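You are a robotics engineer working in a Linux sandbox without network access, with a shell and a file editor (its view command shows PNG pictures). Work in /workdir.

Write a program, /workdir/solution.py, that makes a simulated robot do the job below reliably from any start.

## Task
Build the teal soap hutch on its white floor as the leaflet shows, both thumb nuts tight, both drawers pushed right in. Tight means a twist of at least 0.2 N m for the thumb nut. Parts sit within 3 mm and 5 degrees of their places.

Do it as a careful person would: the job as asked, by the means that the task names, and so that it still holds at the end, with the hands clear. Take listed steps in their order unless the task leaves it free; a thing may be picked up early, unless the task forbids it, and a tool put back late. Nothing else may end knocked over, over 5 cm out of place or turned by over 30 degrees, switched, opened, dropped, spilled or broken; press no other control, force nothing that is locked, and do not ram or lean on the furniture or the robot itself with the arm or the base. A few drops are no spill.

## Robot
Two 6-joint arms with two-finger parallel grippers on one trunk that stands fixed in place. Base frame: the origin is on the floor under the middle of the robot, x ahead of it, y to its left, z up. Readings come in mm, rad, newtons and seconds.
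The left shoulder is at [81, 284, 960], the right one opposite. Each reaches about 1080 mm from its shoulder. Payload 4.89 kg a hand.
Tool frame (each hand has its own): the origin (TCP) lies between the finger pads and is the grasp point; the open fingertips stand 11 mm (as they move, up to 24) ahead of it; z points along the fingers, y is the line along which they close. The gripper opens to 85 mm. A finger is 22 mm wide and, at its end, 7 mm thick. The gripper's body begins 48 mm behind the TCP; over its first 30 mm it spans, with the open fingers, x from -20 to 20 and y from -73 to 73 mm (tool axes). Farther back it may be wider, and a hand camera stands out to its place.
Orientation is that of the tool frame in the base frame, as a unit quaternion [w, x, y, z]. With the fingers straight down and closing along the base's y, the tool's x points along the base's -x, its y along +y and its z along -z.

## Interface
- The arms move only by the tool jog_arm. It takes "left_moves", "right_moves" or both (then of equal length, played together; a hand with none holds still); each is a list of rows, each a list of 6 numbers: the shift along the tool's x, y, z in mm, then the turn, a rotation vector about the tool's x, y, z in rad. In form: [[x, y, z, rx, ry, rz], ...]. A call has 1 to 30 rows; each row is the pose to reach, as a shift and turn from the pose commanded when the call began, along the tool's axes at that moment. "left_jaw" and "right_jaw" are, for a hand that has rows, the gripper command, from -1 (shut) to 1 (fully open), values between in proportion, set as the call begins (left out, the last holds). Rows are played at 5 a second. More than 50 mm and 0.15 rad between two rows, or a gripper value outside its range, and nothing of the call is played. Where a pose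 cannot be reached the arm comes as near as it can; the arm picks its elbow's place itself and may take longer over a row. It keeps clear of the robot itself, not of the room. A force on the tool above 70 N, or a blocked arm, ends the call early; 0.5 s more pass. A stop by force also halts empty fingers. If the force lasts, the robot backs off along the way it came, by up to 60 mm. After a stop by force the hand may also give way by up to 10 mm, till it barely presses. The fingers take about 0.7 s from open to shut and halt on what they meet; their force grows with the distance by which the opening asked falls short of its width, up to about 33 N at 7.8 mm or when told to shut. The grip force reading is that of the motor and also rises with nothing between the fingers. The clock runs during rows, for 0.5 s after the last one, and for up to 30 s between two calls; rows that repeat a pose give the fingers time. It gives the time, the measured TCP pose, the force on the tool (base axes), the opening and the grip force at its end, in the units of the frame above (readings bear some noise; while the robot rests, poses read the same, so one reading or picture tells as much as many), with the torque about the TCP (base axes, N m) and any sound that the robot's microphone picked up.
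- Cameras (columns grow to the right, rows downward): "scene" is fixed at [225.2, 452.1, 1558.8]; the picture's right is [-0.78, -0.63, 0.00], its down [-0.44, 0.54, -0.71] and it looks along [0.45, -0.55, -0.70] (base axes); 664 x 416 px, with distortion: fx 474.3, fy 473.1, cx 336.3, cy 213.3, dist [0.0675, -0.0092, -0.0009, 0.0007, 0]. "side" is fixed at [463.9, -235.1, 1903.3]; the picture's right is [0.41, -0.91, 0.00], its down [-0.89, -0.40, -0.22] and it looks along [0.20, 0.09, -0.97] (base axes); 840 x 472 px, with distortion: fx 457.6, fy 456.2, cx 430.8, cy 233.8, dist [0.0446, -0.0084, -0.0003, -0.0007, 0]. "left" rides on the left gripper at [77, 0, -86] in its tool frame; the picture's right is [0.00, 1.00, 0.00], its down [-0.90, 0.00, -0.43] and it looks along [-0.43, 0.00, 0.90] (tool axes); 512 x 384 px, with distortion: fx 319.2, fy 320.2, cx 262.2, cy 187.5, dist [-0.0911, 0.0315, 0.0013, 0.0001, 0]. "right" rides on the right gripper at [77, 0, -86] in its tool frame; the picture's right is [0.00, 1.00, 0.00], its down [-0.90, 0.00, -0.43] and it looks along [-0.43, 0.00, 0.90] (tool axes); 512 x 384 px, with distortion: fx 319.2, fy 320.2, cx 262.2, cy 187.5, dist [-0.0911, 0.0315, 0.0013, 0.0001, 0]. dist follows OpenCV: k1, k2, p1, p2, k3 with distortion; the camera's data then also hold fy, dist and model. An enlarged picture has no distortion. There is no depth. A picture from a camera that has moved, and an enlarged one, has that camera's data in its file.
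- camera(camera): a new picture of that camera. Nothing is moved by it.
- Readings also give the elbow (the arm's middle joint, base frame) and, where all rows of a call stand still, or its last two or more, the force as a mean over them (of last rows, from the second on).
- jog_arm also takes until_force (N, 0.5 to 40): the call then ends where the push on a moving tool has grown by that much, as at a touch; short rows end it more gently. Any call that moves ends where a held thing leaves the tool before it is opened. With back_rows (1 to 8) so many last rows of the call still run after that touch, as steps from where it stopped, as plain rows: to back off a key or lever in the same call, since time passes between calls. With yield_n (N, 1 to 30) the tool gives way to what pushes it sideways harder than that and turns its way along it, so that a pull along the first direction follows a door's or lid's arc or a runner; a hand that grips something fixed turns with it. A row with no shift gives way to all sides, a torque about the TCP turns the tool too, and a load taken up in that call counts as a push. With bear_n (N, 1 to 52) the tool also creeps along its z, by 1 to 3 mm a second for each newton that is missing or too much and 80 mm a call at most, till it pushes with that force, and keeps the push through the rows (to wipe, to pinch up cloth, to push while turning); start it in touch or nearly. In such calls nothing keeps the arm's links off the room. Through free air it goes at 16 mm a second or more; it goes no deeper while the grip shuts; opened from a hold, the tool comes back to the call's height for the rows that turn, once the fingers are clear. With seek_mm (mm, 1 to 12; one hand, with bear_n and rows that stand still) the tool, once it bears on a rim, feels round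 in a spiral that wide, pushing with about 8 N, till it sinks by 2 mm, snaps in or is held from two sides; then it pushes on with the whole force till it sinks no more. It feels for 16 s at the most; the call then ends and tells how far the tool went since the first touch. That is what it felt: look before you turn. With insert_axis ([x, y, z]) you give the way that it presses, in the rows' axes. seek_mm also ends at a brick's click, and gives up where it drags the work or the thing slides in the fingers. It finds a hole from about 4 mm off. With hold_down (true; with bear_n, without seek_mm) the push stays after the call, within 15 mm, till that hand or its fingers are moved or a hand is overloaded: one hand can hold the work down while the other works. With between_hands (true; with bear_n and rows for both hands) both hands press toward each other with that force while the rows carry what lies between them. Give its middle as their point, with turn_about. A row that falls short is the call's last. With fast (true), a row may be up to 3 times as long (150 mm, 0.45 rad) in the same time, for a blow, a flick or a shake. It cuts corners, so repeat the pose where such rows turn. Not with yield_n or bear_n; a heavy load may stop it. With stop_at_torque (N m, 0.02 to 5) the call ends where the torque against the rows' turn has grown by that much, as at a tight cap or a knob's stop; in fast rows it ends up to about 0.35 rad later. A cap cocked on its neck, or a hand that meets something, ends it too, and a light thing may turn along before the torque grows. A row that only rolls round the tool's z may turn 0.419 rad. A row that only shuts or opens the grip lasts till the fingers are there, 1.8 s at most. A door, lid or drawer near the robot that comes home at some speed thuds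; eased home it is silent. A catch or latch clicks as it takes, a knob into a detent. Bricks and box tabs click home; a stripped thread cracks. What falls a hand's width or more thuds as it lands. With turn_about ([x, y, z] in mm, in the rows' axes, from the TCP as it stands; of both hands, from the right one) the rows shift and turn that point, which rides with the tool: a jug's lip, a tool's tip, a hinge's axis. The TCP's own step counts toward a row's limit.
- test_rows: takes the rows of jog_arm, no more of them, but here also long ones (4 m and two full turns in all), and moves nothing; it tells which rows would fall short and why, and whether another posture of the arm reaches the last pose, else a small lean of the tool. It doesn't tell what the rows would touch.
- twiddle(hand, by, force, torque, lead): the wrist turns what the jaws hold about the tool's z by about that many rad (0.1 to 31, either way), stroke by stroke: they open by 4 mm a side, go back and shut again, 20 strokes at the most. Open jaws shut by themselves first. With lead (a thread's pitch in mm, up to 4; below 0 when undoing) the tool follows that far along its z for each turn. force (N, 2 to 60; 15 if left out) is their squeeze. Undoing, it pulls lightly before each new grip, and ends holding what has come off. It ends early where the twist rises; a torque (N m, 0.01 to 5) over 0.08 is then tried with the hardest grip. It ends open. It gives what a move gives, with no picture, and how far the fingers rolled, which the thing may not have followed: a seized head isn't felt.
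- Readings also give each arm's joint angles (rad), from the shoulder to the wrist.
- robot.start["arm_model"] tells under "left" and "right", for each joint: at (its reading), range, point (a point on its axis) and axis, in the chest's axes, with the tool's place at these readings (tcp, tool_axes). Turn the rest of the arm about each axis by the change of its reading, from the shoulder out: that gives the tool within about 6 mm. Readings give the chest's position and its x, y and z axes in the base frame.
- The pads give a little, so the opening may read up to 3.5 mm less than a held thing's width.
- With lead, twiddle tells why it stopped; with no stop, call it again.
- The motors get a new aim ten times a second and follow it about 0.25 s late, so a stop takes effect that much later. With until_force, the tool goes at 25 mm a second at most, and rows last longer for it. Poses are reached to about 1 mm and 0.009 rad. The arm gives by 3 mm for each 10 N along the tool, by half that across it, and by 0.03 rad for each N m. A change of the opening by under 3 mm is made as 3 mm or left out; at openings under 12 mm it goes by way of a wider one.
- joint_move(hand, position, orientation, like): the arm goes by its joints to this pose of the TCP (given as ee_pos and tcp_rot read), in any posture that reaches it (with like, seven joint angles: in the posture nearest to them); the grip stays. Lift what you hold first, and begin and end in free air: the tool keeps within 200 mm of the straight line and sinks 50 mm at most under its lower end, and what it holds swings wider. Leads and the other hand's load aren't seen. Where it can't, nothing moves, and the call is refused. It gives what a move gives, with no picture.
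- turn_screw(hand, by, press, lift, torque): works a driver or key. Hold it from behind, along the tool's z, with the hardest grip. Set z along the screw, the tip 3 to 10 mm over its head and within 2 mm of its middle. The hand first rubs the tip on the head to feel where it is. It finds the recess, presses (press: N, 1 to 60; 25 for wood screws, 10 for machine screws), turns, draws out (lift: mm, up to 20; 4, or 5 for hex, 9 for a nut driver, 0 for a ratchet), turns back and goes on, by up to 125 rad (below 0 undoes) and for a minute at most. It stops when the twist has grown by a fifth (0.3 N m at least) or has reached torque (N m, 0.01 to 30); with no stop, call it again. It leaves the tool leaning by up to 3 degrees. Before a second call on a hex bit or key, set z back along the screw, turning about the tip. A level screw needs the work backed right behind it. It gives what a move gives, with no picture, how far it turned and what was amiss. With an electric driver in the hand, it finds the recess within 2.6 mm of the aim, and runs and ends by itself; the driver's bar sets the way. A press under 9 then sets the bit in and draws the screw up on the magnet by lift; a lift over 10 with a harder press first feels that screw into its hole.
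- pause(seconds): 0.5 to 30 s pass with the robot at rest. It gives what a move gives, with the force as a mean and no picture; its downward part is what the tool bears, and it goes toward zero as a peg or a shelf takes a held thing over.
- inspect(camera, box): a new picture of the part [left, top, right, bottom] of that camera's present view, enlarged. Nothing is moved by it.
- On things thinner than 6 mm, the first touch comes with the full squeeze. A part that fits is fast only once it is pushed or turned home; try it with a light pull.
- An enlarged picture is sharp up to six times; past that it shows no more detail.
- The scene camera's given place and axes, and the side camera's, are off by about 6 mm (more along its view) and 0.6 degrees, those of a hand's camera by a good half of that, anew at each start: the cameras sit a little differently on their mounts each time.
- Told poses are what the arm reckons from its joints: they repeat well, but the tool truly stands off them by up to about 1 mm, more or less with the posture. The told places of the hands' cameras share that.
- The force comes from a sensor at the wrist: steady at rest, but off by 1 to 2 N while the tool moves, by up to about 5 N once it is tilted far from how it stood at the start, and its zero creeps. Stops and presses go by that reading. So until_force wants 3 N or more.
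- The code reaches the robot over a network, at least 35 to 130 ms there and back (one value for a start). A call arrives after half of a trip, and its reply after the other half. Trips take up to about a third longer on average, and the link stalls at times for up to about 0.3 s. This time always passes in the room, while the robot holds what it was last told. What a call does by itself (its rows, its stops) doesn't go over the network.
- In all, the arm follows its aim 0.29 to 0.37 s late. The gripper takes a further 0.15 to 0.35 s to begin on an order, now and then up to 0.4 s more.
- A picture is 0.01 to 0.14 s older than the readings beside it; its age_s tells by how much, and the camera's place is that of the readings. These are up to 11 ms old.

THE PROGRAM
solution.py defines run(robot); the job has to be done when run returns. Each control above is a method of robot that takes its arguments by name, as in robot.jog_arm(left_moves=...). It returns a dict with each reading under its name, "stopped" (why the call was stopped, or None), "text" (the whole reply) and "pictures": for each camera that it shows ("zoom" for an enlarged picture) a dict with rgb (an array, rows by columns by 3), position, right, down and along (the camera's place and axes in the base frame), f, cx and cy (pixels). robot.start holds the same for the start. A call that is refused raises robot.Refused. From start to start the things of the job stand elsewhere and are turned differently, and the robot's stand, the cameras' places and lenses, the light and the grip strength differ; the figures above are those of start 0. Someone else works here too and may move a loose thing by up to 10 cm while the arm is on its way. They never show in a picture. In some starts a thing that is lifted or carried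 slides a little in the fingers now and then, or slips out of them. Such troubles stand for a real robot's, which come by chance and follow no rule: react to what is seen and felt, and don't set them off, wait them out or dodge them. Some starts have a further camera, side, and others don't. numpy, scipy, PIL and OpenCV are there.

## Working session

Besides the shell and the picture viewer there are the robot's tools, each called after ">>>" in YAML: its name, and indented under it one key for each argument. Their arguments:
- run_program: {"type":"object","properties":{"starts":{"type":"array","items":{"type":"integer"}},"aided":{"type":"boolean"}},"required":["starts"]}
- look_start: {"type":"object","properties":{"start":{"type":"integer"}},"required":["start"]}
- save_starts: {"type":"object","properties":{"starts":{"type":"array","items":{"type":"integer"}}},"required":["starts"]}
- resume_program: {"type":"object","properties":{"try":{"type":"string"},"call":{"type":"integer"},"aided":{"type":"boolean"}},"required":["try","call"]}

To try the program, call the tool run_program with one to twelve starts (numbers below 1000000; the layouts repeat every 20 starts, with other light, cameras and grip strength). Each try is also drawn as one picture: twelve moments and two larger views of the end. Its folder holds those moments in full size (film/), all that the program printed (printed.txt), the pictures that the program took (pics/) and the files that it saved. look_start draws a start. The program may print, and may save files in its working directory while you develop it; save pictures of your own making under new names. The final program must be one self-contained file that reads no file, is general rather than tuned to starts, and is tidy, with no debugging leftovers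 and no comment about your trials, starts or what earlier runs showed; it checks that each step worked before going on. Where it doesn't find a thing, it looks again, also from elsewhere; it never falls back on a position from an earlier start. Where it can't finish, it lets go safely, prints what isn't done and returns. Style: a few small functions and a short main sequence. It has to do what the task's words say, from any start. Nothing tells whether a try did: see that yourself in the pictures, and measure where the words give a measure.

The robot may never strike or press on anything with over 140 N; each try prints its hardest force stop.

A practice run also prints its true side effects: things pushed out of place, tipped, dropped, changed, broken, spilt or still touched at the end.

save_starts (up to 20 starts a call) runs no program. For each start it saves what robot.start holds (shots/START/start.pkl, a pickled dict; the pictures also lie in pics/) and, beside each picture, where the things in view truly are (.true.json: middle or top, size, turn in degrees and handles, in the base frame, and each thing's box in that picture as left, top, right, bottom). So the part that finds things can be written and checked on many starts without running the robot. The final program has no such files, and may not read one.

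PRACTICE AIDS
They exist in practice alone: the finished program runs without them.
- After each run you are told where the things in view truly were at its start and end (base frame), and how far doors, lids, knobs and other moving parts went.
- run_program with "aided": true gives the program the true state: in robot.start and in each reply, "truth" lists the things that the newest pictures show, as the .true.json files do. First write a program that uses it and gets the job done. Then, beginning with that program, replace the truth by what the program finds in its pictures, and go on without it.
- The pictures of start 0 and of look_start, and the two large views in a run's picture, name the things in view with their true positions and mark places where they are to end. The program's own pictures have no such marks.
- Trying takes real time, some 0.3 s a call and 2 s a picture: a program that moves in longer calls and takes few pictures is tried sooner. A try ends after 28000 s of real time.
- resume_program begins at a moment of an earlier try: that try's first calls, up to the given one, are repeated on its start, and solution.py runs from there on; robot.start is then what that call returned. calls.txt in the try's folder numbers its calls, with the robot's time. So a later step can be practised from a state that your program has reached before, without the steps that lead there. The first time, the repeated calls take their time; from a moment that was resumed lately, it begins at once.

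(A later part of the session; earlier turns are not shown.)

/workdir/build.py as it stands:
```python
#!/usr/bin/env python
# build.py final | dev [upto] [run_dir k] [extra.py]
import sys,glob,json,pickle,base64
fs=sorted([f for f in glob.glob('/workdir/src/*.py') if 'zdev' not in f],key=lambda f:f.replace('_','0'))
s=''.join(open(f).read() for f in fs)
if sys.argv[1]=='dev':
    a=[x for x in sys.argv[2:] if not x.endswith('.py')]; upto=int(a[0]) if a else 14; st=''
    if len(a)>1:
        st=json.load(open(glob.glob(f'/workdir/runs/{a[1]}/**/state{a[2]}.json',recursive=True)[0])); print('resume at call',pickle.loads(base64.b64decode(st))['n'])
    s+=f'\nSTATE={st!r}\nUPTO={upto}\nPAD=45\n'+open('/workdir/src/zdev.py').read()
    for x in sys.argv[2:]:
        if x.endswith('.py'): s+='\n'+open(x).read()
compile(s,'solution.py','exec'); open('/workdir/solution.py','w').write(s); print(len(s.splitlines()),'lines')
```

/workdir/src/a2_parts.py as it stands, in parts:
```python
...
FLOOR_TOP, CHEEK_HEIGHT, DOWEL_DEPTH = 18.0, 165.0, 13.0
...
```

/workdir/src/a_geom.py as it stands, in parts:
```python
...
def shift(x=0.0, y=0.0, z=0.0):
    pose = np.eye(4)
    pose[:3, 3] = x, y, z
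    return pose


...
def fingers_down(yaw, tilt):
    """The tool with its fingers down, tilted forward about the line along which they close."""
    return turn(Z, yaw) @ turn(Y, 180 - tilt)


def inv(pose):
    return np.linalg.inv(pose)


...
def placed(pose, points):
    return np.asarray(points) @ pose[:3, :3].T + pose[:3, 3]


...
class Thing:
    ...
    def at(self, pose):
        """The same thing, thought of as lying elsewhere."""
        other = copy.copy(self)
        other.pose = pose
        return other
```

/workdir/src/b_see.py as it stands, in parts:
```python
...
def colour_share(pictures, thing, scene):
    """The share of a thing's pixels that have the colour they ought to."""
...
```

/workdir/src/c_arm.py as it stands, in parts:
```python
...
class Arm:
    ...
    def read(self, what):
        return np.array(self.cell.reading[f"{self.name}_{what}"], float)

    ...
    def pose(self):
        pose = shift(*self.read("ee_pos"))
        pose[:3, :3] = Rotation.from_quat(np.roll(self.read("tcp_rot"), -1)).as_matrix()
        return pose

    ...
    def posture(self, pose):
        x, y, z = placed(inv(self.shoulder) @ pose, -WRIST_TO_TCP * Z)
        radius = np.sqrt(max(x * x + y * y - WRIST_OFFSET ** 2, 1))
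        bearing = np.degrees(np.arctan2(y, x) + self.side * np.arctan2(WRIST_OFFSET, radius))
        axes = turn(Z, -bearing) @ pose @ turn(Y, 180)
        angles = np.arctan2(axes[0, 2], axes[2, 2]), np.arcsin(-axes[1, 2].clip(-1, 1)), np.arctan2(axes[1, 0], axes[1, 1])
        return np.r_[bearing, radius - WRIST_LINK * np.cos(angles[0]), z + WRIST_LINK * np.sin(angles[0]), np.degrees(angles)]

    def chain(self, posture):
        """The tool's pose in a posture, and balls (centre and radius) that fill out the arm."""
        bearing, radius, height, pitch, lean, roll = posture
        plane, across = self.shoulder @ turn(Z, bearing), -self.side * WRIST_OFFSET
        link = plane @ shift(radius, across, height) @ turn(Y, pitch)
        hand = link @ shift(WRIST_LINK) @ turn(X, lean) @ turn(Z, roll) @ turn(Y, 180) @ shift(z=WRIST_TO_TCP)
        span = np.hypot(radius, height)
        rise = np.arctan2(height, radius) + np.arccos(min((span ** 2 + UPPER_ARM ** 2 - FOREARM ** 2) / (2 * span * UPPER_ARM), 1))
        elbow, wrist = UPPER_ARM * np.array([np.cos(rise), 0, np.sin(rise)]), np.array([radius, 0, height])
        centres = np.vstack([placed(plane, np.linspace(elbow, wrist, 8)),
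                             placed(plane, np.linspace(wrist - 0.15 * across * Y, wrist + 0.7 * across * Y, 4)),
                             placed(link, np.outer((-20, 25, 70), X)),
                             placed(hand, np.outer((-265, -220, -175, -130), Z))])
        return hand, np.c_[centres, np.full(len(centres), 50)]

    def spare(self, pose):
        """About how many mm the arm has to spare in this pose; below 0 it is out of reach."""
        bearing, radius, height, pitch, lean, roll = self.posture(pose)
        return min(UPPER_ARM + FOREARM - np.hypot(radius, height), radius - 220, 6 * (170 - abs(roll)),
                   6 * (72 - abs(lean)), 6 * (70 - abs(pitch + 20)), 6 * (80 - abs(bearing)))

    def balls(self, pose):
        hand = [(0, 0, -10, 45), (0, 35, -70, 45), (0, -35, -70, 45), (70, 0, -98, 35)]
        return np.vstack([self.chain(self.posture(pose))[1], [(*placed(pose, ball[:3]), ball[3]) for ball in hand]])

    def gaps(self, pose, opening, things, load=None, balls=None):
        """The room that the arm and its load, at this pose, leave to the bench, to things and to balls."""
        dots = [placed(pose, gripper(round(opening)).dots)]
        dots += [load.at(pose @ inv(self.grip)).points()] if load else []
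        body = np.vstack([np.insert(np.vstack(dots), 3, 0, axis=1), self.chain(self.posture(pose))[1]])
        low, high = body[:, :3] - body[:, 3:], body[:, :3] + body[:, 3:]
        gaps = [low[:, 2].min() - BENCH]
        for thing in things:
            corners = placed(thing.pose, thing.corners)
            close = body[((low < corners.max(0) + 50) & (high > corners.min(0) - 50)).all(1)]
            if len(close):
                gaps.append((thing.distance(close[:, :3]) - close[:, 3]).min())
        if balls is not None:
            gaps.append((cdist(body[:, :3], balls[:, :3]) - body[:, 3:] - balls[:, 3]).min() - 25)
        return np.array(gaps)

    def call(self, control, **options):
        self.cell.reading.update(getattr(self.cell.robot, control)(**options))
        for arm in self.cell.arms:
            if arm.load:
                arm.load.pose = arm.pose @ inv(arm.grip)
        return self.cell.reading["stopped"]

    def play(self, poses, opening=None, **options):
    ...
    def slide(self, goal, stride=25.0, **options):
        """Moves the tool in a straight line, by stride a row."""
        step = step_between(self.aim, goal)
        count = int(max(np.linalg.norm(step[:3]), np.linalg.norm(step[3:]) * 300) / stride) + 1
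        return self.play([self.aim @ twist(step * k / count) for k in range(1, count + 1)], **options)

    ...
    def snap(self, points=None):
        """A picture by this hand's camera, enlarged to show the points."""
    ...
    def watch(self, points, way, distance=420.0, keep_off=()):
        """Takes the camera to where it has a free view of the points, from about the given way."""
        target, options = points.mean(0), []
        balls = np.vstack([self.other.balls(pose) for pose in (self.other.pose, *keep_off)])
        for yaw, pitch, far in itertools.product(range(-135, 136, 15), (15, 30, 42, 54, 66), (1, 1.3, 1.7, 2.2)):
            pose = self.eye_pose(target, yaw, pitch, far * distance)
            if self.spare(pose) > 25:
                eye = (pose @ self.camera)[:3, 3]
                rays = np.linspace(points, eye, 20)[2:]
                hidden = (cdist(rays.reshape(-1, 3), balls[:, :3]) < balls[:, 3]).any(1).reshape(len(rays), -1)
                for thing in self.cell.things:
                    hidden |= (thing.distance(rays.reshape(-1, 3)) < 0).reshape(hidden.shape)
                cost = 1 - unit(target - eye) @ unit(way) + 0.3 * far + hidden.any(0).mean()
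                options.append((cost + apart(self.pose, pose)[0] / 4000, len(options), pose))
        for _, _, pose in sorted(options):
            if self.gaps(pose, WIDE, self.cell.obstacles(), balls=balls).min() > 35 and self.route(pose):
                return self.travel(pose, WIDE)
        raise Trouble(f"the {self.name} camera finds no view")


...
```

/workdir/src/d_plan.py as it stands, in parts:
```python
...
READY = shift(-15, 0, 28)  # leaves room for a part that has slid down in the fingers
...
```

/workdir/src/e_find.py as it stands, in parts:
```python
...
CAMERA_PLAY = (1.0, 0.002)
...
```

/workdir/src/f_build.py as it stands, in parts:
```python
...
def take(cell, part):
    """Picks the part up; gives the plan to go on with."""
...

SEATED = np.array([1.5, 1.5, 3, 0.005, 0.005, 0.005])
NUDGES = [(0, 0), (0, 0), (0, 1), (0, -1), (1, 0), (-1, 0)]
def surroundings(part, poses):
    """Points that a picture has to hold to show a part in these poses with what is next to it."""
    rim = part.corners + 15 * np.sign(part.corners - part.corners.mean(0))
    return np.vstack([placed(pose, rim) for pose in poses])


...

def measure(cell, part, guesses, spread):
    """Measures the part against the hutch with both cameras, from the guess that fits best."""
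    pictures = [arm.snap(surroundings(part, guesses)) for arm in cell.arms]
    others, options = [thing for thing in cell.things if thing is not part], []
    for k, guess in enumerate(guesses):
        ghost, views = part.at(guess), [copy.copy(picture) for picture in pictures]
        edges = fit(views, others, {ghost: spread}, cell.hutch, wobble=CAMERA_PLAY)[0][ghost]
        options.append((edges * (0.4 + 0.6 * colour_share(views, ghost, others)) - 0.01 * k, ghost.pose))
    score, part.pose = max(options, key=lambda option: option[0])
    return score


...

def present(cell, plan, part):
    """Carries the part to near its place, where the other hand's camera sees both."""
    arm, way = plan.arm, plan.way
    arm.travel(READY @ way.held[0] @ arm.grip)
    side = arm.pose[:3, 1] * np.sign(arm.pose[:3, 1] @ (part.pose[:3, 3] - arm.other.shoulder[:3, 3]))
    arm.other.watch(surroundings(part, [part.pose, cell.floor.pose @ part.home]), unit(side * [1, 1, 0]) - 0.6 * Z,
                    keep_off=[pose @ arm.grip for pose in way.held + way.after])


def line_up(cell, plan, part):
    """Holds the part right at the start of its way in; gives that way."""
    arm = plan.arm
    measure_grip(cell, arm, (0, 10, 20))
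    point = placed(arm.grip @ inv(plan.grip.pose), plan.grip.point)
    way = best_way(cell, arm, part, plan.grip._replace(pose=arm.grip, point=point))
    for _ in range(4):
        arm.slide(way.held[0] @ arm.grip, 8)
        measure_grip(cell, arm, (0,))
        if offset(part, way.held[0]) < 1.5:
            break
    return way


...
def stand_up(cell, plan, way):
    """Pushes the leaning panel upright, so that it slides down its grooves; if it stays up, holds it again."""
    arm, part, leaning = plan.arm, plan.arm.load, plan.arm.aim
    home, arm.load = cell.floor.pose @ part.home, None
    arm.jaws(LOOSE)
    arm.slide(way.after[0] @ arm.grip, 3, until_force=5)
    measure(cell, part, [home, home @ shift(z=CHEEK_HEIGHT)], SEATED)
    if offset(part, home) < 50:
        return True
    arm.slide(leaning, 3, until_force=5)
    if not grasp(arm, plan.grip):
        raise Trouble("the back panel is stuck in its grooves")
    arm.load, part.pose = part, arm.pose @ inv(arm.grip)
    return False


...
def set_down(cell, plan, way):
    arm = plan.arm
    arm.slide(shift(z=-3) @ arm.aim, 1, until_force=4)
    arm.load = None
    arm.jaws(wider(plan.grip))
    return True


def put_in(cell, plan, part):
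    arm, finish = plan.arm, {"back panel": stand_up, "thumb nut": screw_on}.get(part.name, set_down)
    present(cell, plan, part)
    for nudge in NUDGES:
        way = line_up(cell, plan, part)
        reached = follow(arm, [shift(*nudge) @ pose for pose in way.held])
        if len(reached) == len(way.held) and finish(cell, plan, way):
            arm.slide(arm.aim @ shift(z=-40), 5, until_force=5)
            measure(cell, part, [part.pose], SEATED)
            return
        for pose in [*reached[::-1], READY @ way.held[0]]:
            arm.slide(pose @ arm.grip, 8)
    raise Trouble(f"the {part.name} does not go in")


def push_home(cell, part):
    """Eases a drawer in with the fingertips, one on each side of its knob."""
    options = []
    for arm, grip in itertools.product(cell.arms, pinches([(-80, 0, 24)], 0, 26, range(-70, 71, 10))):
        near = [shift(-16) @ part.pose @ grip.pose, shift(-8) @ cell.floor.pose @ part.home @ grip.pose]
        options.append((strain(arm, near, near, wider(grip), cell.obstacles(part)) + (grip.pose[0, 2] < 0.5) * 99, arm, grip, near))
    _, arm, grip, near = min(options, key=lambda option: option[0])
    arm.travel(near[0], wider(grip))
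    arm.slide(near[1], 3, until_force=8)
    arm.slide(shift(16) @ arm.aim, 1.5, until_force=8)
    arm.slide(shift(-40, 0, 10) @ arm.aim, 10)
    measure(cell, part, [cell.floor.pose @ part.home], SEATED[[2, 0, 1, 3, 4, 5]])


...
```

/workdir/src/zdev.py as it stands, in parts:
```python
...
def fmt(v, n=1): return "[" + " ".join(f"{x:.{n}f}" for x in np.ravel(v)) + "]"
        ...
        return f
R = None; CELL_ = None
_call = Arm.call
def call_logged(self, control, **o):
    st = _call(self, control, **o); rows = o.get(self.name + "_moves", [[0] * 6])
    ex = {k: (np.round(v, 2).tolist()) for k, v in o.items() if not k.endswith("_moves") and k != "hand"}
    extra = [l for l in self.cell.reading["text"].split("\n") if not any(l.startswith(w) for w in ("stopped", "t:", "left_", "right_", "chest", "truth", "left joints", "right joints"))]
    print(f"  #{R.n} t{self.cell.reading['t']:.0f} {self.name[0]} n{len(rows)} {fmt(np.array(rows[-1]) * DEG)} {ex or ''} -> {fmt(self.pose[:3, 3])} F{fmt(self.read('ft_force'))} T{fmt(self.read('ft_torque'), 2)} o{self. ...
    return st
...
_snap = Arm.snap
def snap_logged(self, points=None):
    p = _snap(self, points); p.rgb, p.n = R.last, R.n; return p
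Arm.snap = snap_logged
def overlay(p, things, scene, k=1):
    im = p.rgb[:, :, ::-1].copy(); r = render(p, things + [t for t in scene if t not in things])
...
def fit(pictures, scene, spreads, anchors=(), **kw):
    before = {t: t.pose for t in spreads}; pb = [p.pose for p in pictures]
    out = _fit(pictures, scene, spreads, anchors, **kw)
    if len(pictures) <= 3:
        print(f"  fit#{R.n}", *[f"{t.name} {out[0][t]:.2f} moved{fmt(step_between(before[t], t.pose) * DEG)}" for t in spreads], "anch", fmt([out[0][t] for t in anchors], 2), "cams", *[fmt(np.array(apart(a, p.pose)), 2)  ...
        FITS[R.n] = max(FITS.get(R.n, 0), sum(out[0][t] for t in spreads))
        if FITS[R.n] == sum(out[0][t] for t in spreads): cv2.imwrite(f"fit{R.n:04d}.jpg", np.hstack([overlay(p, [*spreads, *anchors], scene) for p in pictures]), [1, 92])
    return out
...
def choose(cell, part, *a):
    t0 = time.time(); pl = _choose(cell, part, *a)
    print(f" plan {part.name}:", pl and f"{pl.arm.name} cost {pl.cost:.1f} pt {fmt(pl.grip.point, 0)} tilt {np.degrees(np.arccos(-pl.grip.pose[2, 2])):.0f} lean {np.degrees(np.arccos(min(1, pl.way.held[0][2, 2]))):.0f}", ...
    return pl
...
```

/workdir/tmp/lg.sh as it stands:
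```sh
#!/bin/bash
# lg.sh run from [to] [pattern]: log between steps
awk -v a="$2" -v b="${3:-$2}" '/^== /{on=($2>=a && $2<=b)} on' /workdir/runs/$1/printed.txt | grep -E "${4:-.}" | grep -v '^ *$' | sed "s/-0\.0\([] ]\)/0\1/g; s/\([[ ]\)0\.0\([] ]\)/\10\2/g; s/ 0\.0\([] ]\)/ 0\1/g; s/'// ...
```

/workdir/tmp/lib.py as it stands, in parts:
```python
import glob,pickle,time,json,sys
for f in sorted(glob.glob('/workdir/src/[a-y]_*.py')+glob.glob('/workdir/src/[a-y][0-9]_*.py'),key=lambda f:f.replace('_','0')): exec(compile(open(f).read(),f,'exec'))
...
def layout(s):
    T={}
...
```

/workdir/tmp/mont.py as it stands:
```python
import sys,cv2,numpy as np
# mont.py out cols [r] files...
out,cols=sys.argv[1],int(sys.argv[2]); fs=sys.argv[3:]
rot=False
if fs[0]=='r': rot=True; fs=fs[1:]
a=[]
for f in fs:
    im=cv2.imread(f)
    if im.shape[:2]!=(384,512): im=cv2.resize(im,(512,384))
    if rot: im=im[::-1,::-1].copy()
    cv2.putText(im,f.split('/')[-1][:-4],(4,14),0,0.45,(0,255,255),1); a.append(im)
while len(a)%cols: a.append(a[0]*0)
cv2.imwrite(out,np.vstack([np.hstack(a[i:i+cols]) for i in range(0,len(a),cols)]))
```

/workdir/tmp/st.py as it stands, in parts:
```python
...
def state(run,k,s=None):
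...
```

View /workdir/tmp/m1.png

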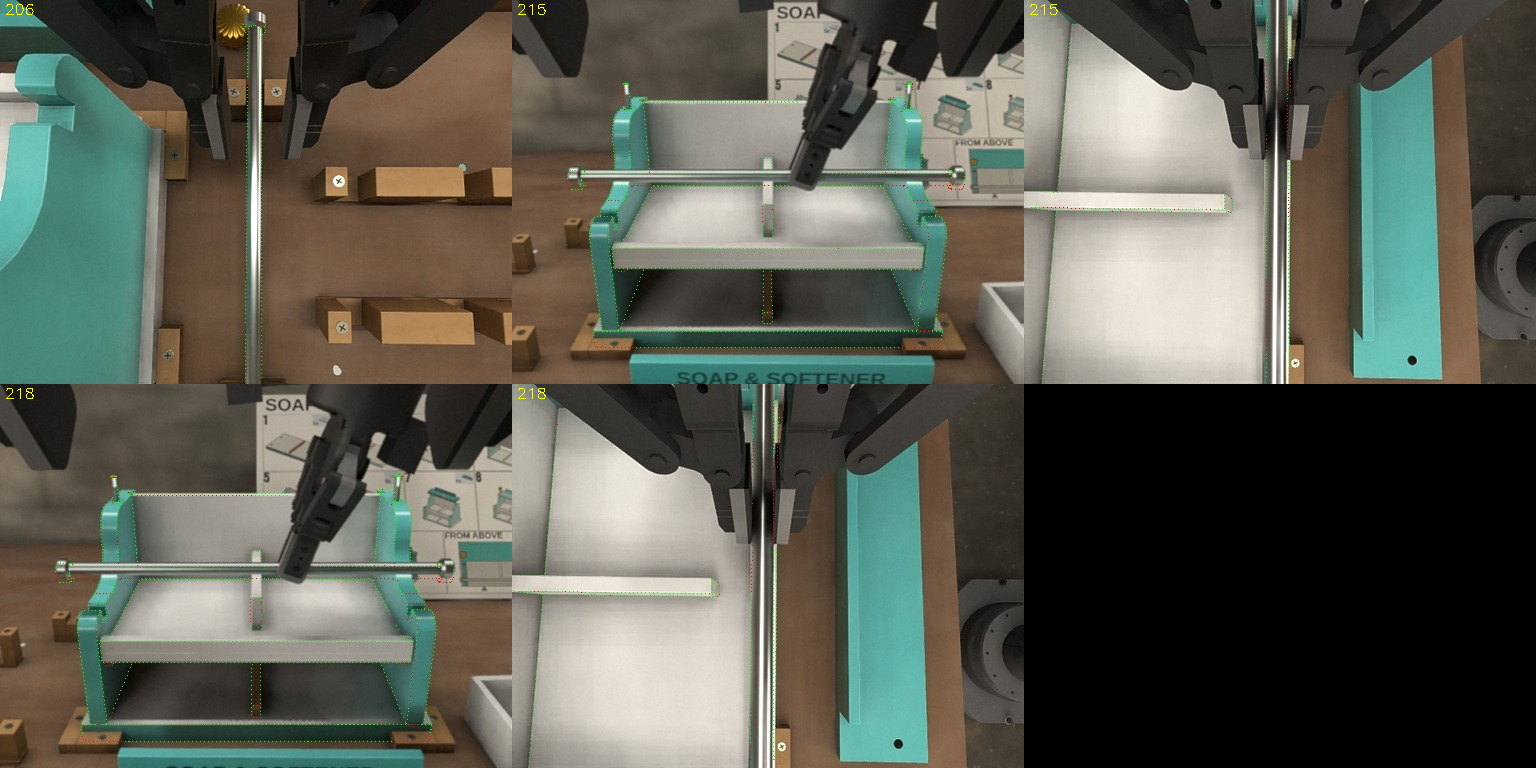

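```bash
cd /workdir && grep -E '#216|#229' runs/018_start0/printed.txt | cut -c130-600; cd tmp; cat > t1.py <<'E'
from st import *
c,parts=state('017_start0',8)
p=parts[8]; pl=choose(c,p); a=pl.arm
for P in [READY@pl.way.held[0],*pl.way.held]: print(a.posture(P@pl.grip.pose), a.spare(P@pl.grip.pose))
print(a.posture(p.pose@pl.take@pl.grip.pose))
print(c.reading['arm_model']['right'])
E
python t1.py
```

```text
out of reach, approached as far as the arm can: row 1 (row 1: the arm would meet the other arm; short by 7.0 mm and 0.0 rad)
g32  right hand out of reach, approached as far as the arm can: row 1 (row 1: the arm would meet the other arm; short by 4.0 mm and 0.0 rad)
[  3.3 624.3 178.7  -1.2  20.  -93.5] 167.6451990779002
[  3.2 639.1 150.7  -1.2  20.  -93.4] 160.361794407424
[  3.2 639.1 130.7  -1.2  20.  -93.4] 164.66175127990766
[ 27.9 733.3  21.8 -17.8  -9.3 153.3]
{'at': [0.03526, 0.04468, 0.0, 1.68459, 1.72875, 1.5708, 0.03595], 'range': [[-2.96706, 2.96706], [-1.65806, 1.95477], [0.0, 0.0], [0.03491, 2.86234], [-1.15192, 4.76475], [-2.96706, 2.96706], [-3.05433, 3.05433]], 'point': [[60.0, -420.0, 0.0], [55.1, -282.1, 0.0], [55.1, -282.1, 0.0], [78.7, -412.3, 424.6], [465.6, -398.7, 362.7], [461.1, -271.8, 362.7], [561.0, -268.2, 262.7]], 'axis': [[0.0, 0.0, 1.0], [-0.0353, 0.9994, 0.0], [0.0, 0.0, 0.0], [-0.0353, 0.9994, 0.0], [0.0353, -0.9994, 0.0], [-0.9994, -0.0353, 0.0004], [-0.0004, 0.0, -1.0]], 'slides': [False, False, False, False, False, False, False], 'tcp': [560.9, -268.2, 120.7], 'tool_axes': [[-1.0, 0.0006, 0.0004], [0.0006, 1.0, 0.0], [-0.0004, 0.0, -1.0]]}
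```

```bash
cd /workdir/tmp; cat > t1.py <<'E'
from st import *
c,parts=state('017_start0',8)
p=parts[8]; pl=choose(c,p); a=pl.arm; l=a.other
PR=READY@pl.way.held[0]@pl.grip.pose
for tilt in (45.4,):
    PL=shift(515.3,-127.8,1038.7)@fingers_down(0,tilt)
    print(l.posture(PL)); A=a.balls(PR); B=l.balls(PL); D=cdist(A[:,:3],B[:,:3]); i,j=np.unravel_index(D.argmin(),D.shape); print(D.min(),i,j,A[i],B[j]); print(A[[0,7,11,14,15]],B[[0,7,11,14,15]])
E
python t1.py; python mont.py m1.png 2 ../runs/018_start0/film/1[01]*.png
```

```text
[-50.1 518.  194.  -33.   33.1  40. ]
213.50297459916084 12 19 [ 655.5 -251.5 1138.4   50. ] [ 508.2 -127.8 1045.7   45. ]
[[ 323.4 -404.9 1293.2   50. ]
 [ 683.2 -384.1 1138.8   50. ]
 [ 677.8 -290.5 1138.8   50. ]
 [ 745.3 -246.3 1140.2   50. ]
 [ 775.2 -252.5 1162.5   50. ]] [[ 173.1  284.4 1346.7   50. ]
 [ 392.1   22.5 1154.1   50. ]
 [ 320.1  -37.7 1154.1   50. ]
 [ 326.9 -108.5 1192.3   50. ]
 [ 326.6 -127.8 1224.8   50. ]]
```

View /workdir/tmp/m1.png

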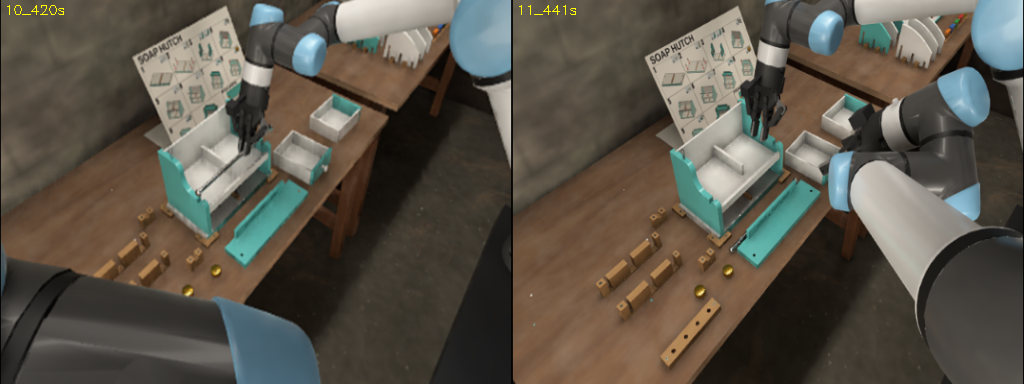

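```bash
cd /workdir && python - <<'E'
p='src/c_arm.py'; s=open(p).read()
s=s.replace('''        centres = np.vstack([placed(plane, np.linspace(elbow, wrist, 8)),''','''        centres = np.vstack([placed(plane, np.linspace(0.4 * elbow, elbow, 5) + across * Y), placed(plane, np.linspace(elbow, wrist, 8)),''')
s=s.replace("- balls[:, 3]).min() - 25)","- balls[:, 3]).min() - 55)")
s=s.replace('''        return self.cell.reading["stopped"]
''','''        return self.cell.reading["stopped"] or ("out of reach" if "out of reach" in self.cell.reading["text"] else None)
''')
s=s.replace("balls=balls).min() > 35 and","balls=balls).min() > 25 and")
open(p,'w').write(s)
p='src/f_build.py'; s=open(p).read()
a=s.index('def measure('); b=s.index('def present')
s=s[:a]+'''def measure(cell, part, guesses):
    """Measures the part against the hutch with both cameras. Guesses are poses with their spreads, the likeliest first."""
    pictures = [arm.snap(surroundings(part, [pose for pose, _ in guesses])) for arm in cell.arms]
    others, options = [thing for thing in cell.things if thing is not part], []
    for k, (pose, spread) in enumerate(guesses):
        ghost, views = part.at(pose), [copy.copy(picture) for picture in pictures]
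        edges = fit(views, others, {ghost: spread}, cell.hutch, wobble=CAMERA_PLAY)[0][ghost]
        options.append((edges * (0.4 + 0.6 * colour_share(views, ghost, others)) - 0.04 * (k > 0), ghost.pose))
        if options[0][0] > 0.85:
            break
    score, part.pose = max(options, key=lambda option: option[0])
    return score


def measure_grip(cell, arm):
    """Finds how the load sits in the fingers: as before, or slid along the pads."""
    across, part = np.abs(arm.grip[:3, 1]), arm.load
    slid = np.r_[5 - 4 * across, 0.005 + 0.06 * across]
    measure(cell, part, [(part.pose, SNUG), *((shift(z=-fall) @ part.pose, slid) for fall in (3, 15))])
    arm.grip = inv(part.pose) @ arm.pose


'''+s[b:]
s=s.replace("measure_grip(cell, arm, (0, 10, 20))","measure_grip(cell, arm)").replace("measure_grip(cell, arm, (0,))","measure_grip(cell, arm)")
s=s.replace("SEATED = np.array([1.5, 1.5, 3, 0.005, 0.005, 0.005])","SNUG = np.array([1, 1, 1, 0.006, 0.006, 0.006])")
s=s.replace("measure(cell, part, [home, home @ shift(z=CHEEK_HEIGHT)], SEATED)","measure(cell, part, [(home, SNUG), (home @ shift(z=CHEEK_HEIGHT), 4 * SNUG)])")
s=s.replace("measure(cell, part, [part.pose], SEATED)","measure(cell, part, [(part.pose, SNUG), (part.pose, 4 * SNUG)])")
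s=s.replace("measure(cell, part, [cell.floor.pose @ part.home], SEATED[[2, 0, 1, 3, 4, 5]])","measure(cell, part, [(cell.floor.pose @ part.home, k * SNUG) for k in (1, 4)])")
s=s.replace("arm.slide(shift(z=-3) @ arm.aim, 1, until_force=4)","arm.slide(shift(z=-5) @ arm.aim, 1, until_force=4)")
open(p,'w').write(s)
p='src/zdev.py'; s=open(p).read()
s=s.replace('''    p = _snap(self, points); p.rgb, p.n = R.last, R.n; return p''','''    p = _snap(self, points); p.rgb, p.n = R.last, R.n
    if DUMP: pickle.dump(dict(png=cv2.imencode(".jpg", p.rgb, [1, 97])[1], f=p.f, centre=p.centre, pose=p.pose, hands=[(a.opening, a.pose) for a in self.cell.arms], things=[(t.name, t.pose, t in self.cell.hutch) for t in self.cell.things]), open(f"snap{R.n:04d}.pkl", "wb"))
    return p''')
s=s.replace("R = None; CELL_ = None","R = None; DUMP = True")
s=s.replace('''    if len(pictures) <= 3:
        print(''','''    if len(pictures) <= 3:
        print(''').replace('''"anch", fmt([out[0][t] for t in anchors], 2),''','''"anch", fmt([out[0][t] for t in anchors if t.name != "dowel" or len(anchors) < 7], 2),''')
s=s.replace("{' '.join(extra)[:260]}","{' '.join(extra).replace('approached as far as the arm can', '')[:200]}")
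open(p,'w').write(s)
E
python build.py dev 14 017_start0 8
```

```text
resume at call 202
1253 lines
```

>>> resume_program:
  try: "017_start0"
  call: 202

```text
start 0: the program ran to its end; ended at 1199 s after 235 calls; force stops 0; side effects: none; picture: runs/019_start0/film.png
truly, at the start (base frame, mm): hutch dowel middle [650.0, 279.0, 762.0], turned -90.0 degrees; hutch dowel middle [650.0, 243.0, 762.0], turned -90.0 degrees; hutch dowel middle [650.0, 207.0, 762.0], turned -90.0 degrees; hutch dowel middle [650.0, 171.0, 762.0], turned -90.0 degrees; left cheek middle [830.0, 216.0, 840.0], turned -90.0 degrees; right cheek middle [830.0, 154.0, 840.0], turned -90.0 degrees; back panel middle [835.0, 285.0, 826.0], turned 0.0 degrees; divided shelf middle [920.0, -451.0, 761.0], turned -101.0 degrees; token drawer middle [712.0, -386.0, 765.0], turned -87.0 degrees; token drawer middle [730.0, -624.0, 765.0], turned -2.0 degrees; gallery rod middle [845.0, 85.0, 769.0], turned 0.0 degrees; hutch roof middle [669.0, -140.0, 761.0], turned -91.0 degrees; thumb nut middle [684.0, 69.0, 748.0], turned -171.0 degrees; thumb nut middle [703.0, 151.0, 748.0], turned 168.0 degrees
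truly, at the end (base frame, mm): left cheek middle [850.0, 2.0, 853.0], turned -90.0 degrees; right cheek middle [848.0, -260.0, 853.0], turned -90.0 degrees; back panel middle [923.0, -129.0, 839.0], turned -91.0 degrees; divided shelf middle [842.0, -130.0, 839.0], turned -90.0 degrees; token drawer middle [712.0, -386.0, 765.0], turned -87.0 degrees; token drawer middle [730.0, -624.0, 765.0], turned -2.0 degrees; gallery rod middle [789.0, -131.0, 850.0], turned 89.0 degrees; hutch roof middle [897.0, -130.0, 944.0], turned -91.0 degrees; thumb nut middle [689.0, 74.0, 748.0], turned -162.0 degrees; thumb nut middle [883.0, -264.0, 946.0], turned -149.0 degrees; hutch floor middle [850.0, -130.0, 755.0], turned -90.0 degrees
                                                                                                                                                                                                                                                                                                                                                                                                                                                                                                                                                                                                                                                                                                                                                                                                                                                                                                                                                                                                                                                                                                                                                                                                                                                                                                                                                                                                                                                                                                                                                                                                                                                                                                                          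                                                                                                                                                                                                                                                                                                                                                                                                                                             
8 rod #202 [0.0 0.0 0.0] | 9 roof #228 [0.4 1.2 -0.8] | 10 thumb nut #258 [-0.4 2.1 1.0] | 11 thumb nut #318 [0.2 -2.6 -1.1] | FAILED #437   File "solution.py", line 1144, in build_in
    put_in(cell, take(cell, part), part)
                 ~~~~^^^^^^^^^^^^
  File "solution.py", line 984, in take
    raise Trouble(f"no hand gets at the {part.name}")
<run_path>.Trouble: no hand gets at the drawer
 real 1200s
```

```bash
cd /workdir && W=190 tmp/lg.sh 019_start0 9 10 | grep -v "^  fit.* 0\.[0-4]. moved" | head -90
```

```text
== 9 roof from call 228
 plan roof: right cost 4.9 pt [0 0 4] tilt 30 lean 0 1.8s
  #229 t447 r n10 [-21.9 -120.7 80.2 -0.2 9.1 0.6] {jaw: 1.0} -> [668.3 -172.9 821.2] F[0.6 0.3 -0.2] T[0.01 0.12 0.10] o85.0 g0  
  fit#230 roof 0.96 moved[-0.8 -0.6 -0.3 -0.1 -0.2 0] anch [] cams [0.04 0.00]
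  #231 t448 r n1 [-0.6 -0.8 22.2 -0.2 -0.1 -0.1]  -> [668.0 -161.9 801.8] F[1.2 -0.3 0] T[0.08 0.15 0.13] o85.0 g0  
  #232 t450 r n10 [0 0 48.0 0 0 0] {until_force: 8} -> [668.1 -138.8 759.5] F[0.9 0.3 -0.4] T[0.03 0.14 0.13] o85.0 g0  
  #233 t453 r n3 [0 0 0 0 0 0] {jaw: -1.0} -> [668.4 -138.9 760.6] F[2.0 0.6 0.9] T[0.14 0.21 0.06] o75.7 g32  
  #234 t454 r n3 [15.0 0.1 -26.0 0 0 0]  -> [668.2 -138.1 789.6] F[0.8 -0.4 -3.3] T[0.16 0.14 0.09] o74.8 g31  
  #235 t459 r n18 [115.5 215.0 -178.6 0.8 -0.3 -0.3]  -> [882.4 -128.3 1002.8] F[1.2 -0.2 -2.5] T[0.06 0.18 0.13] o74.8 g31  
  #236 t460 l n4 [-79.6 28.1 -5.5 0.1 -12.0 0] {jaw: 1.0} -> [631.6 -57.8 1139.1] F[0.5 0.7 3.4] T[0.06 0.32 -0.13] o85.0 g0  
  fit#238 roof 0.94 moved[0.4 1.0 -0.6 0.3 -0.1 -0.3] anch [0.00 0.78 0.82 0.50 0.75 0.47] cams [2.44 0.09] [1.13 0.08]
  #239 t462 r n4 [-14.4 14.9 23.2 0.3 -0.3 -0.2]  -> [897.5 -128.9 975.8] F[0.9 -0.1 -2.0] T[0.02 0.16 0.13] o74.8 g31  
  fit#241 roof 0.92 moved[0.2 0.3 -0.3 0 0 0] anch [0.00 0.74 0.88 0.88 0.73 0.47] cams [2.51 0.10] [1.39 0.07]
  fit#241 roof 0.92 moved[0.2 0.3 2.7 0 -0.1 0] anch [0.00 0.74 0.87 0.88 0.73 0.45] cams [2.51 0.09] [1.37 0.07]
  fit#241 roof 0.92 moved[0.2 0.2 14.7 0 -0.1 0] anch [0.00 0.75 0.88 0.89 0.74 0.46] cams [2.52 0.09] [1.34 0.07]
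  #242 t465 r n1 [-0.1 -0.2 -0.3 0.1 0 0]  -> [897.8 -129.1 975.3] F[1.2 0.3 -2.0] T[-0.03 0.19 0.13] o74.8 g31  
  fit#244 roof 0.92 moved[-0.3 0.1 -0.1 0 0 0] anch [0.00 0.72 0.89 0.00 0.72 0.47] cams [2.44 0.10] [1.12 0.06]
  fit#244 roof 0.92 moved[-0.3 0.1 2.9 0 0 0] anch [0.00 0.72 0.89 0.00 0.72 0.47] cams [2.42 0.10] [1.12 0.06]
  fit#244 roof 0.92 moved[-0.3 0.1 14.9 0 0 0] anch [0.00 0.72 0.85 0.29 0.72 0.45] cams [2.44 0.10] [1.13 0.06]
  #245 t467 r n1 [0 0.3 -0.1 0 0 0]  -> [897.8 -129.1 975.3] F[1.2 0.5 -1.9] T[-0.06 0.18 0.13] o74.8 g31  
  fit#247 roof 0.91 moved[0 0 0.1 0 0 0] anch [0.00 0.72 0.88 0.50 0.75 0.49] cams [2.49 0.09] [1.20 0.06]
  fit#247 roof 0.91 moved[0 0 3.2 0 0 0] anch [0.00 0.73 0.88 0.67 0.75 0.49] cams [2.53 0.11] [1.28 0.06]
  fit#247 roof 0.91 moved[0 0 15.1 0 0 0] anch [0.00 0.73 0.87 0.58 0.75 0.49] cams [2.51 0.10] [1.24 0.06]
  #248 t469 r n1 [0 0 0.1 0 0 0]  -> [897.8 -129.1 975.3] F[1.3 0.1 -2.3] T[0.02 0.21 0.13] o74.8 g31  
  fit#250 roof 0.92 moved[0 0 -0.1 0 0 0] anch [0.00 0.73 0.88 0.29 0.74 0.49] cams [2.47 0.09] [1.13 0.06]
  fit#250 roof 0.92 moved[0 0 2.9 0 0 0] anch [0.00 0.73 0.89 0.29 0.73 0.49] cams [2.46 0.09] [1.12 0.06]
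  fit#250 roof 0.92 moved[-0.1 0 15.0 0 0 0] anch [0.00 0.74 0.85 0.58 0.73 0.47] cams [2.50 0.10] [1.17 0.06]
  #251 t471 r n1 [0 0 -0.1 0 0 0] {until_force: 7} -> [897.8 -129.1 975.3] F[0.9 0.4 -2.0] T[-0.04 0.15 0.11] o74.8 g30  
  #252 t474 r n11 [-5.9 0.1 10.5 0 0 0] {until_force: 7} -> [897.8 -129.1 964.0] F[1.3 0 -2.1] T[0.02 0.20 0.15] o74.8 g31  
  #253 t477 r n10 [-9.3 0.2 16.6 0 0 0] {until_force: 7} -> [897.6 -129.4 944.7] F[0.6 -0.1 -1.5] T[0.10 0.14 0.12] o74.8 g31  
  #254 t478 r n6 [-2.4 0 4.4 0 0 0] {until_force: 4} -> [897.8 -129.3 944.4] F[0.9 0.2 -2.0] T[0.08 0.15 0.13] o74.8 g31 stopped in row 5 (righ): the force on the tool changed by as much as 
  #255 t480 r n3 [0 0 0 0 0 0] {jaw: 1.0} -> [897.8 -129.3 944.5] F[1.3 -0.5 -0.4] T[0.11 0.19 0.13] o85.0 g0  
  #256 t482 r n9 [0 0 -40.0 0 0 0] {until_force: 5} -> [898.5 -149.2 979.0] F[1.0 0.5 -1.0] T[0.04 0.15 0.12] o85.0 g0  
  fit#258 roof 0.90 moved[0.1 0.3 -0.3 0.1 0 0] anch [0.00 0.74 0.87 0.00 0.79 0.52] cams [2.08 0.09] [1.01 0.08]
  fit#258 roof 0.90 moved[0.2 0.3 -0.3 0.1 0.1 0] anch [0.00 0.74 0.87 0.00 0.79 0.53] cams [2.06 0.09] [1.04 0.07]
== 10 thumb nut from call 258
 plan thumb nut: right cost 6.4 pt [0 0 4] tilt 40 lean 0 3.1s
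  #259 t492 l n24 [218.2 458.5 -249.4 -7.0 35.1 -13.4]  -> [428.0 468.8 1161.0] F[0.5 -0.5 1.1] T[0.11 0.09 0.00] o85.0 g0  
  #260 t499 r n28 [187.2 -242.7 285.4 -9.5 -54.1 -93.8] {jaw: -0.04} -> [651.1 151.6 822.5] F[0.1 -0.2 -0.1] T[0.07 0.05 0.07] o41.1 g0  
  fit#261 thumb nut 0.71 moved[0.6 1.3 0 0 0.1 0] anch [] cams [0.00 0.00]
  #262 t500 r n1 [-0.8 1.4 22.4 -0.1 0.1 -0.1]  -> [666.5 152.4 806.2] F[-0.3 -0.8 -0.3] T[0.11 0.01 0.11] o41.1 g0  
  #263 t502 r n10 [0 0 48.0 0 0 0] {until_force: 8} -> [696.9 152.3 769.4] F[0.2 0.1 -0.1] T[0.03 0.07 0.03] o41.1 g0  
  #264 t504 r n3 [0 0 0 0 0 0] {jaw: -1.0} -> [696.9 152.3 769.3] F[0.4 -0.4 -0.3] T[0.11 0.05 0.09] o25.3 g32  
  #265 t506 r n3 [-19.3 0 -23.0 0 0 0]  -> [697.2 152.1 798.9] F[0.9 -0.2 -1.7] T[0.07 0.05 0.07] o25.3 g33  
  #266 t512 r n30 [-267.4 -424.7 -52.2 -48.3 -0.1 -57.6]  -> [870.3 -271.7 1010.4] F[1.8 0 -1.6] T[0.12 0.21 0.24] o25.3 g33  
  #267 t516 l n15 [-288.8 -29.8 -129.3 35.4 -30.2 67.3] {jaw: 1.0} -> [690.5 440.2 1337.7] F[0.9 1.3 -0.9] T[-0.19 0.04 -0.10] o85.0 g0  
  #270 t519 r n4 [12.4 -12.8 24.3 0 2.2 0]  -> [883.7 -269.0 984.6] F[1.7 -1.0 -1.3] T[0.21 0.22 0.23] o25.3 g33  
  #273 t522 r n1 [-0.3 0.2 0.7 0 -0.1 0] {until_force: 7} -> [883.6 -267.9 984.2] F[2.0 -0.8 -1.1] T[0.18 0.24 0.24] o25.3 g33  
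  #274 t524 r n8 [5.5 0 7.1 0 0 0] {until_force: 7} -> [884.1 -268.1 974.5] F[3.4 -1.1 -1.6] T[0.11 0.34 0.24] o25.3 g33  
  #275 t525 r n7 [3.7 0 4.7 0 0 0] {until_force: 4} -> [884.3 -268.1 974.3] F[2.7 -0.7 0.8] T[0.13 0.36 0.25] o25.3 g33 stopped in row 5 (righ): the force on the tool changed by as much as  
  #276 t530 r n19 [-4.5 3.8 4.8 69.1 0 88.6] {stop_at_torque: 0.3, jaw: -1.0} -> [881.6 -261.6 974.0] F[-0.8 -1.4 0.7] T[-0.04 0.01 0.07] o25.3 g33  
  #277 t535 r n19 [-0.9 -5.2 7.4 -69.2 -0.3 -88.7] {jaw: -0.04} -> [883.0 -268.4 968.0] F[1.4 0.1 -0.9] T[0.12 0.18 0.18] o41.6 g0  
  #278 t540 r n19 [-5.4 2.9 4.2 69.2 0.3 88.7] {stop_at_torque: 0.3, jaw: -1.0} -> [881.6 -261.3 967.9] F[-1.2 -1.4 0] T[-0.08 -0.02 0.06] o27.3 g33  
  #279 t544 r n19 [-4.1 -5.2 3.2 -69.2 -0.3 -88.7] {jaw: -0.04} -> [882.5 -268.3 968.4] F[1.2 0.8 0.1] T[-0.04 0.17 0.13] o41.1 g0  
  #280 t550 r n19 [-5.4 2.9 4.2 69.2 0.3 88.7] {stop_at_torque: 0.3, jaw: -1.0} -> [881.5 -260.4 968.3] F[-1.6 -1.4 0.6] T[0.02 -0.07 0.10] o25.3 g33  
  #281 t555 r n19 [-4.1 -5.2 3.2 -69.2 -0.3 -88.7] {jaw: -0.04} -> [883.0 -268.2 967.9] F[0.9 0.1 -0.4] T[0.10 0.13 0.14] o41.6 g0  
  #282 t561 r n19 [-5.4 2.9 4.2 69.2 0.3 88.7] {stop_at_torque: 0.3, jaw: -1.0} -> [881.5 -260.9 968.4] F[-0.7 -1.4 -0.1] T[-0.02 0.04 0.06] o27.3 g32  
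  #283 t566 r n19 [-4.1 -5.2 3.2 -69.2 -0.3 -88.7] {jaw: -0.04} -> [882.2 -268.1 967.8] F[1.3 -0.2 -0.4] T[0.12 0.18 0.20] o41.1 g0  
  #284 t571 r n19 [-5.4 2.9 4.2 69.2 0.3 88.7] {stop_at_torque: 0.3, jaw: -1.0} -> [881.5 -261.1 967.7] F[-1.8 -1.8 -0.1] T[0.04 -0.08 0.14] o25.3 g33  
  #285 t576 r n19 [-4.1 -5.2 3.2 -69.2 -0.3 -88.7] {jaw: -0.04} -> [882.2 -267.7 967.9] F[1.2 -0.3 -0.2] T[0.11 0.16 0.18] o41.6 g0  
  #286 t581 r n19 [-5.4 2.9 4.2 69.2 0.3 88.7] {stop_at_torque: 0.3, jaw: -1.0} -> [881.8 -260.9 968.1] F[-2.6 -2.2 -0.3] T[-0.04 -0.12 0.11] o27.3 g33  
  #287 t585 r n19 [-4.1 -5.2 3.2 -69.2 -0.3 -88.7] {jaw: -0.04} -> [882.3 -268.0 968.0] F[1.4 0 -0.2] T[0.07 0.19 0.19] o41.1 g0  
  #288 t590 r n19 [-5.4 2.9 4.2 69.2 0.3 88.7] {stop_at_torque: 0.3, jaw: -1.0} -> [881.3 -260.8 967.7] F[-2.0 -1.6 0.3] T[-0.02 -0.07 0.13] o25.3 g33  
  #289 t596 r n19 [-4.1 -5.2 3.2 -69.2 -0.3 -88.7] {jaw: -0.04} -> [882.2 -267.9 968.0] F[1.4 0.6 -1.0] T[0.09 0.19 0.16] o41.6 g0  
  #290 t602 r n19 [-5.4 2.9 4.2 69.2 0.3 88.7] {stop_at_torque: 0.3, jaw: -1.0} -> [881.4 -260.3 967.8] F[-2.4 -1.9 0.3] T[-0.06 0.04 0.02] o27.3 g33  
  #291 t606 r n19 [-4.1 -5.2 3.2 -69.2 -0.3 -88.7] {jaw: -0.04} -> [882.2 -267.8 968.4] F[1.9 0.2 -0.4] T[0.10 0.23 0.21] o41.1 g0  
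  #292 t612 r n19 [-5.4 2.9 4.2 69.2 0.3 88.7] {stop_at_torque: 0.3, jaw: -1.0} -> [881.2 -260.8 968.2] F[-0.9 -0.6 0] T[-0.06 -0.09 0.08] o25.3 g33  
  #293 t616 r n19 [-4.1 -5.2 3.2 -69.2 -0.3 -88.7] {jaw: -0.04} -> [882.7 -268.2 967.9] F[1.6 0.2 0] T[0.03 0.23 0.18] o41.6 g0  
  #294 t622 r n19 [-5.4 2.9 4.2 69.2 0.3 88.7] {stop_at_torque: 0.3, jaw: -1.0} -> [880.9 -260.2 968.0] F[-1.2 -1.9 -0.1] T[0.05 -0.09 0.15] o27.3 g33  
  #295 t627 r n19 [-4.1 -5.2 3.2 -69.2 -0.3 -88.7] {jaw: -0.04} -> [882.1 -267.8 968.1] F[1.1 -0.5 -0.4] T[0.14 0.14 0.14] o41.1 g0  
  #296 t632 r n19 [-5.4 2.9 4.2 69.2 0.3 88.7] {stop_at_torque: 0.3, jaw: -1.0} -> [881.0 -260.4 968.0] F[-0.6 -1.3 1.0] T[0.03 0.08 0.04] o25.3 g33  
  #297 t637 r n19 [-4.1 -5.2 3.2 -69.2 -0.3 -88.7] {jaw: -0.04} -> [882.1 -267.3 967.7] F[0.8 0.3 -0.7] T[0.10 0.11 0.13] o41.6 g0  
  #298 t642 r n19 [-5.4 2.9 4.2 69.2 0.3 88.7] {stop_at_torque: 0.3, jaw: -1.0} -> [881.0 -260.6 968.2] F[-1.2 -1.7 0.1] T[0.00 0.00 0.09] o27.3 g33  
  #299 t647 r n19 [-4.1 -5.2 3.2 -69.2 -0.3 -88.7] {jaw: -0.04} -> [882.0 -267.2 969.0] F[0.6 -0.3 -0.4] T[0.14 0.09 0.12] o41.1 g0  
  #300 t652 r n19 [-5.4 2.9 4.2 69.2 0.3 88.7] {stop_at_torque: 0.3, jaw: -1.0} -> [881.0 -260.3 968.5] F[-1.4 -2.5 -0.2] T[-0.08 -0.06 0.06] o25.3 g33  
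  #301 t657 r n19 [-4.1 -5.2 3.2 -69.2 -0.3 -88.7] {jaw: -0.04} -> [881.6 -267.2 968.9] F[0.8 -0.5 -0.5] T[0.16 0.11 0.14] o41.6 g0  
  #302 t662 r n19 [-5.4 2.9 4.2 69.2 0.3 88.7] {stop_at_torque: 0.3, jaw: -1.0} -> [880.9 -260.2 968.5] F[-1.0 -1.6 1.4] T[-0.04 0.05 0.02] o27.3 g33  
  #303 t667 r n19 [-4.1 -5.2 3.2 -69.2 -0.3 -88.7] {jaw: -0.04} -> [881.5 -267.7 968.6] F[1.0 0.1 -0.4] T[0.11 0.15 0.16] o41.1 g0  
  #304 t672 r n19 [-5.4 2.9 4.2 69.2 0.3 88.7] {stop_at_torque: 0.3, jaw: -1.0} -> [880.6 -260.6 968.1] F[0 -2.5 0.5] T[-0.09 -0.11 0.12] o25.3 g32  
  #305 t676 r n19 [-4.1 -5.2 3.2 -69.2 -0.3 -88.7] {jaw: -0.04} -> [881.9 -267.5 968.4] F[1.6 0.8 0.2] T[-0.04 0.23 0.17] o41.6 g0  
  #306 t682 r n19 [-5.4 2.9 4.2 69.2 0.3 88.7] {stop_at_torque: 0.3, jaw: -1.0} -> [880.9 -260.4 968.2] F[-1.1 -2.0 1.1] T[0.07 0.03 0.04] o27.3 g33  
  #307 t687 r n19 [-4.1 -5.2 3.2 -69.2 -0.3 -88.7] {jaw: -0.04} -> [881.7 -266.9 968.7] F[1.2 0 -0.5] T[0.11 0.17 0.15] o41.1 g0  
  #308 t692 r n19 [-5.4 2.9 4.2 69.2 0.3 88.7] {stop_at_torque: 0.3, jaw: -1.0} -> [881.4 -260.0 968.4] F[0.8 -2.6 0.6] T[-0.07 -0.06 0.09] o25.3 g33  
  #309 t696 r n19 [-4.1 -5.2 3.2 -69.2 -0.3 -88.7] {jaw: -0.04} -> [881.5 -266.9 968.3] F[1.0 -1.0 -0.8] T[0.22 0.12 0.17] o41.6 g0  
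  #310 t702 r n19 [-5.4 2.9 4.2 69.2 0.3 88.7] {stop_at_torque: 0.3, jaw: -1.0} -> [880.7 -260.1 968.5] F[0.9 -2.6 0.3] T[0.02 -0.03 0.13] o27.3 g33  
  #311 t706 r n19 [-4.1 -5.2 3.2 -69.2 -0.3 -88.7] {jaw: -0.04} -> [881.5 -267.0 968.7] F[1.1 0.2 -0.6] T[0.10 0.16 0.15] o41.1 g0  
  #312 t711 r n19 [-5.4 2.9 4.2 69.2 0.3 88.7] {stop_at_torque: 0.3, jaw: -1.0} -> [880.9 -260.9 968.2] F[1.0 -3.1 0.2] T[0.04 0.02 0.10] o25.3 g32  
  #313 t716 r n19 [-4.1 -5.2 3.2 -69.2 -0.3 -88.7] {jaw: -0.04} -> [881.4 -267.1 968.9] F[1.6 0.1 0.1] T[0.04 0.21 0.20] o41.6 g0  
  #314 t720 r n19 [-5.4 2.9 4.2 69.2 0.3 88.7] {stop_at_torque: 0.3, jaw: -1.0} -> [881.5 -263.9 969.1] F[2.8 -2.0 -1.6] T[0.10 0.02 -0.05] o25.3 g33 stopped in row 14 (rigd): the torque gre
  #315 t722 r n3 [0 0 0 0 0 0] {jaw: -0.04} -> [880.8 -263.3 969.8] F[0.8 -0.6 -0.6] T[0.13 0.06 0.10] o41.6 g0  
```

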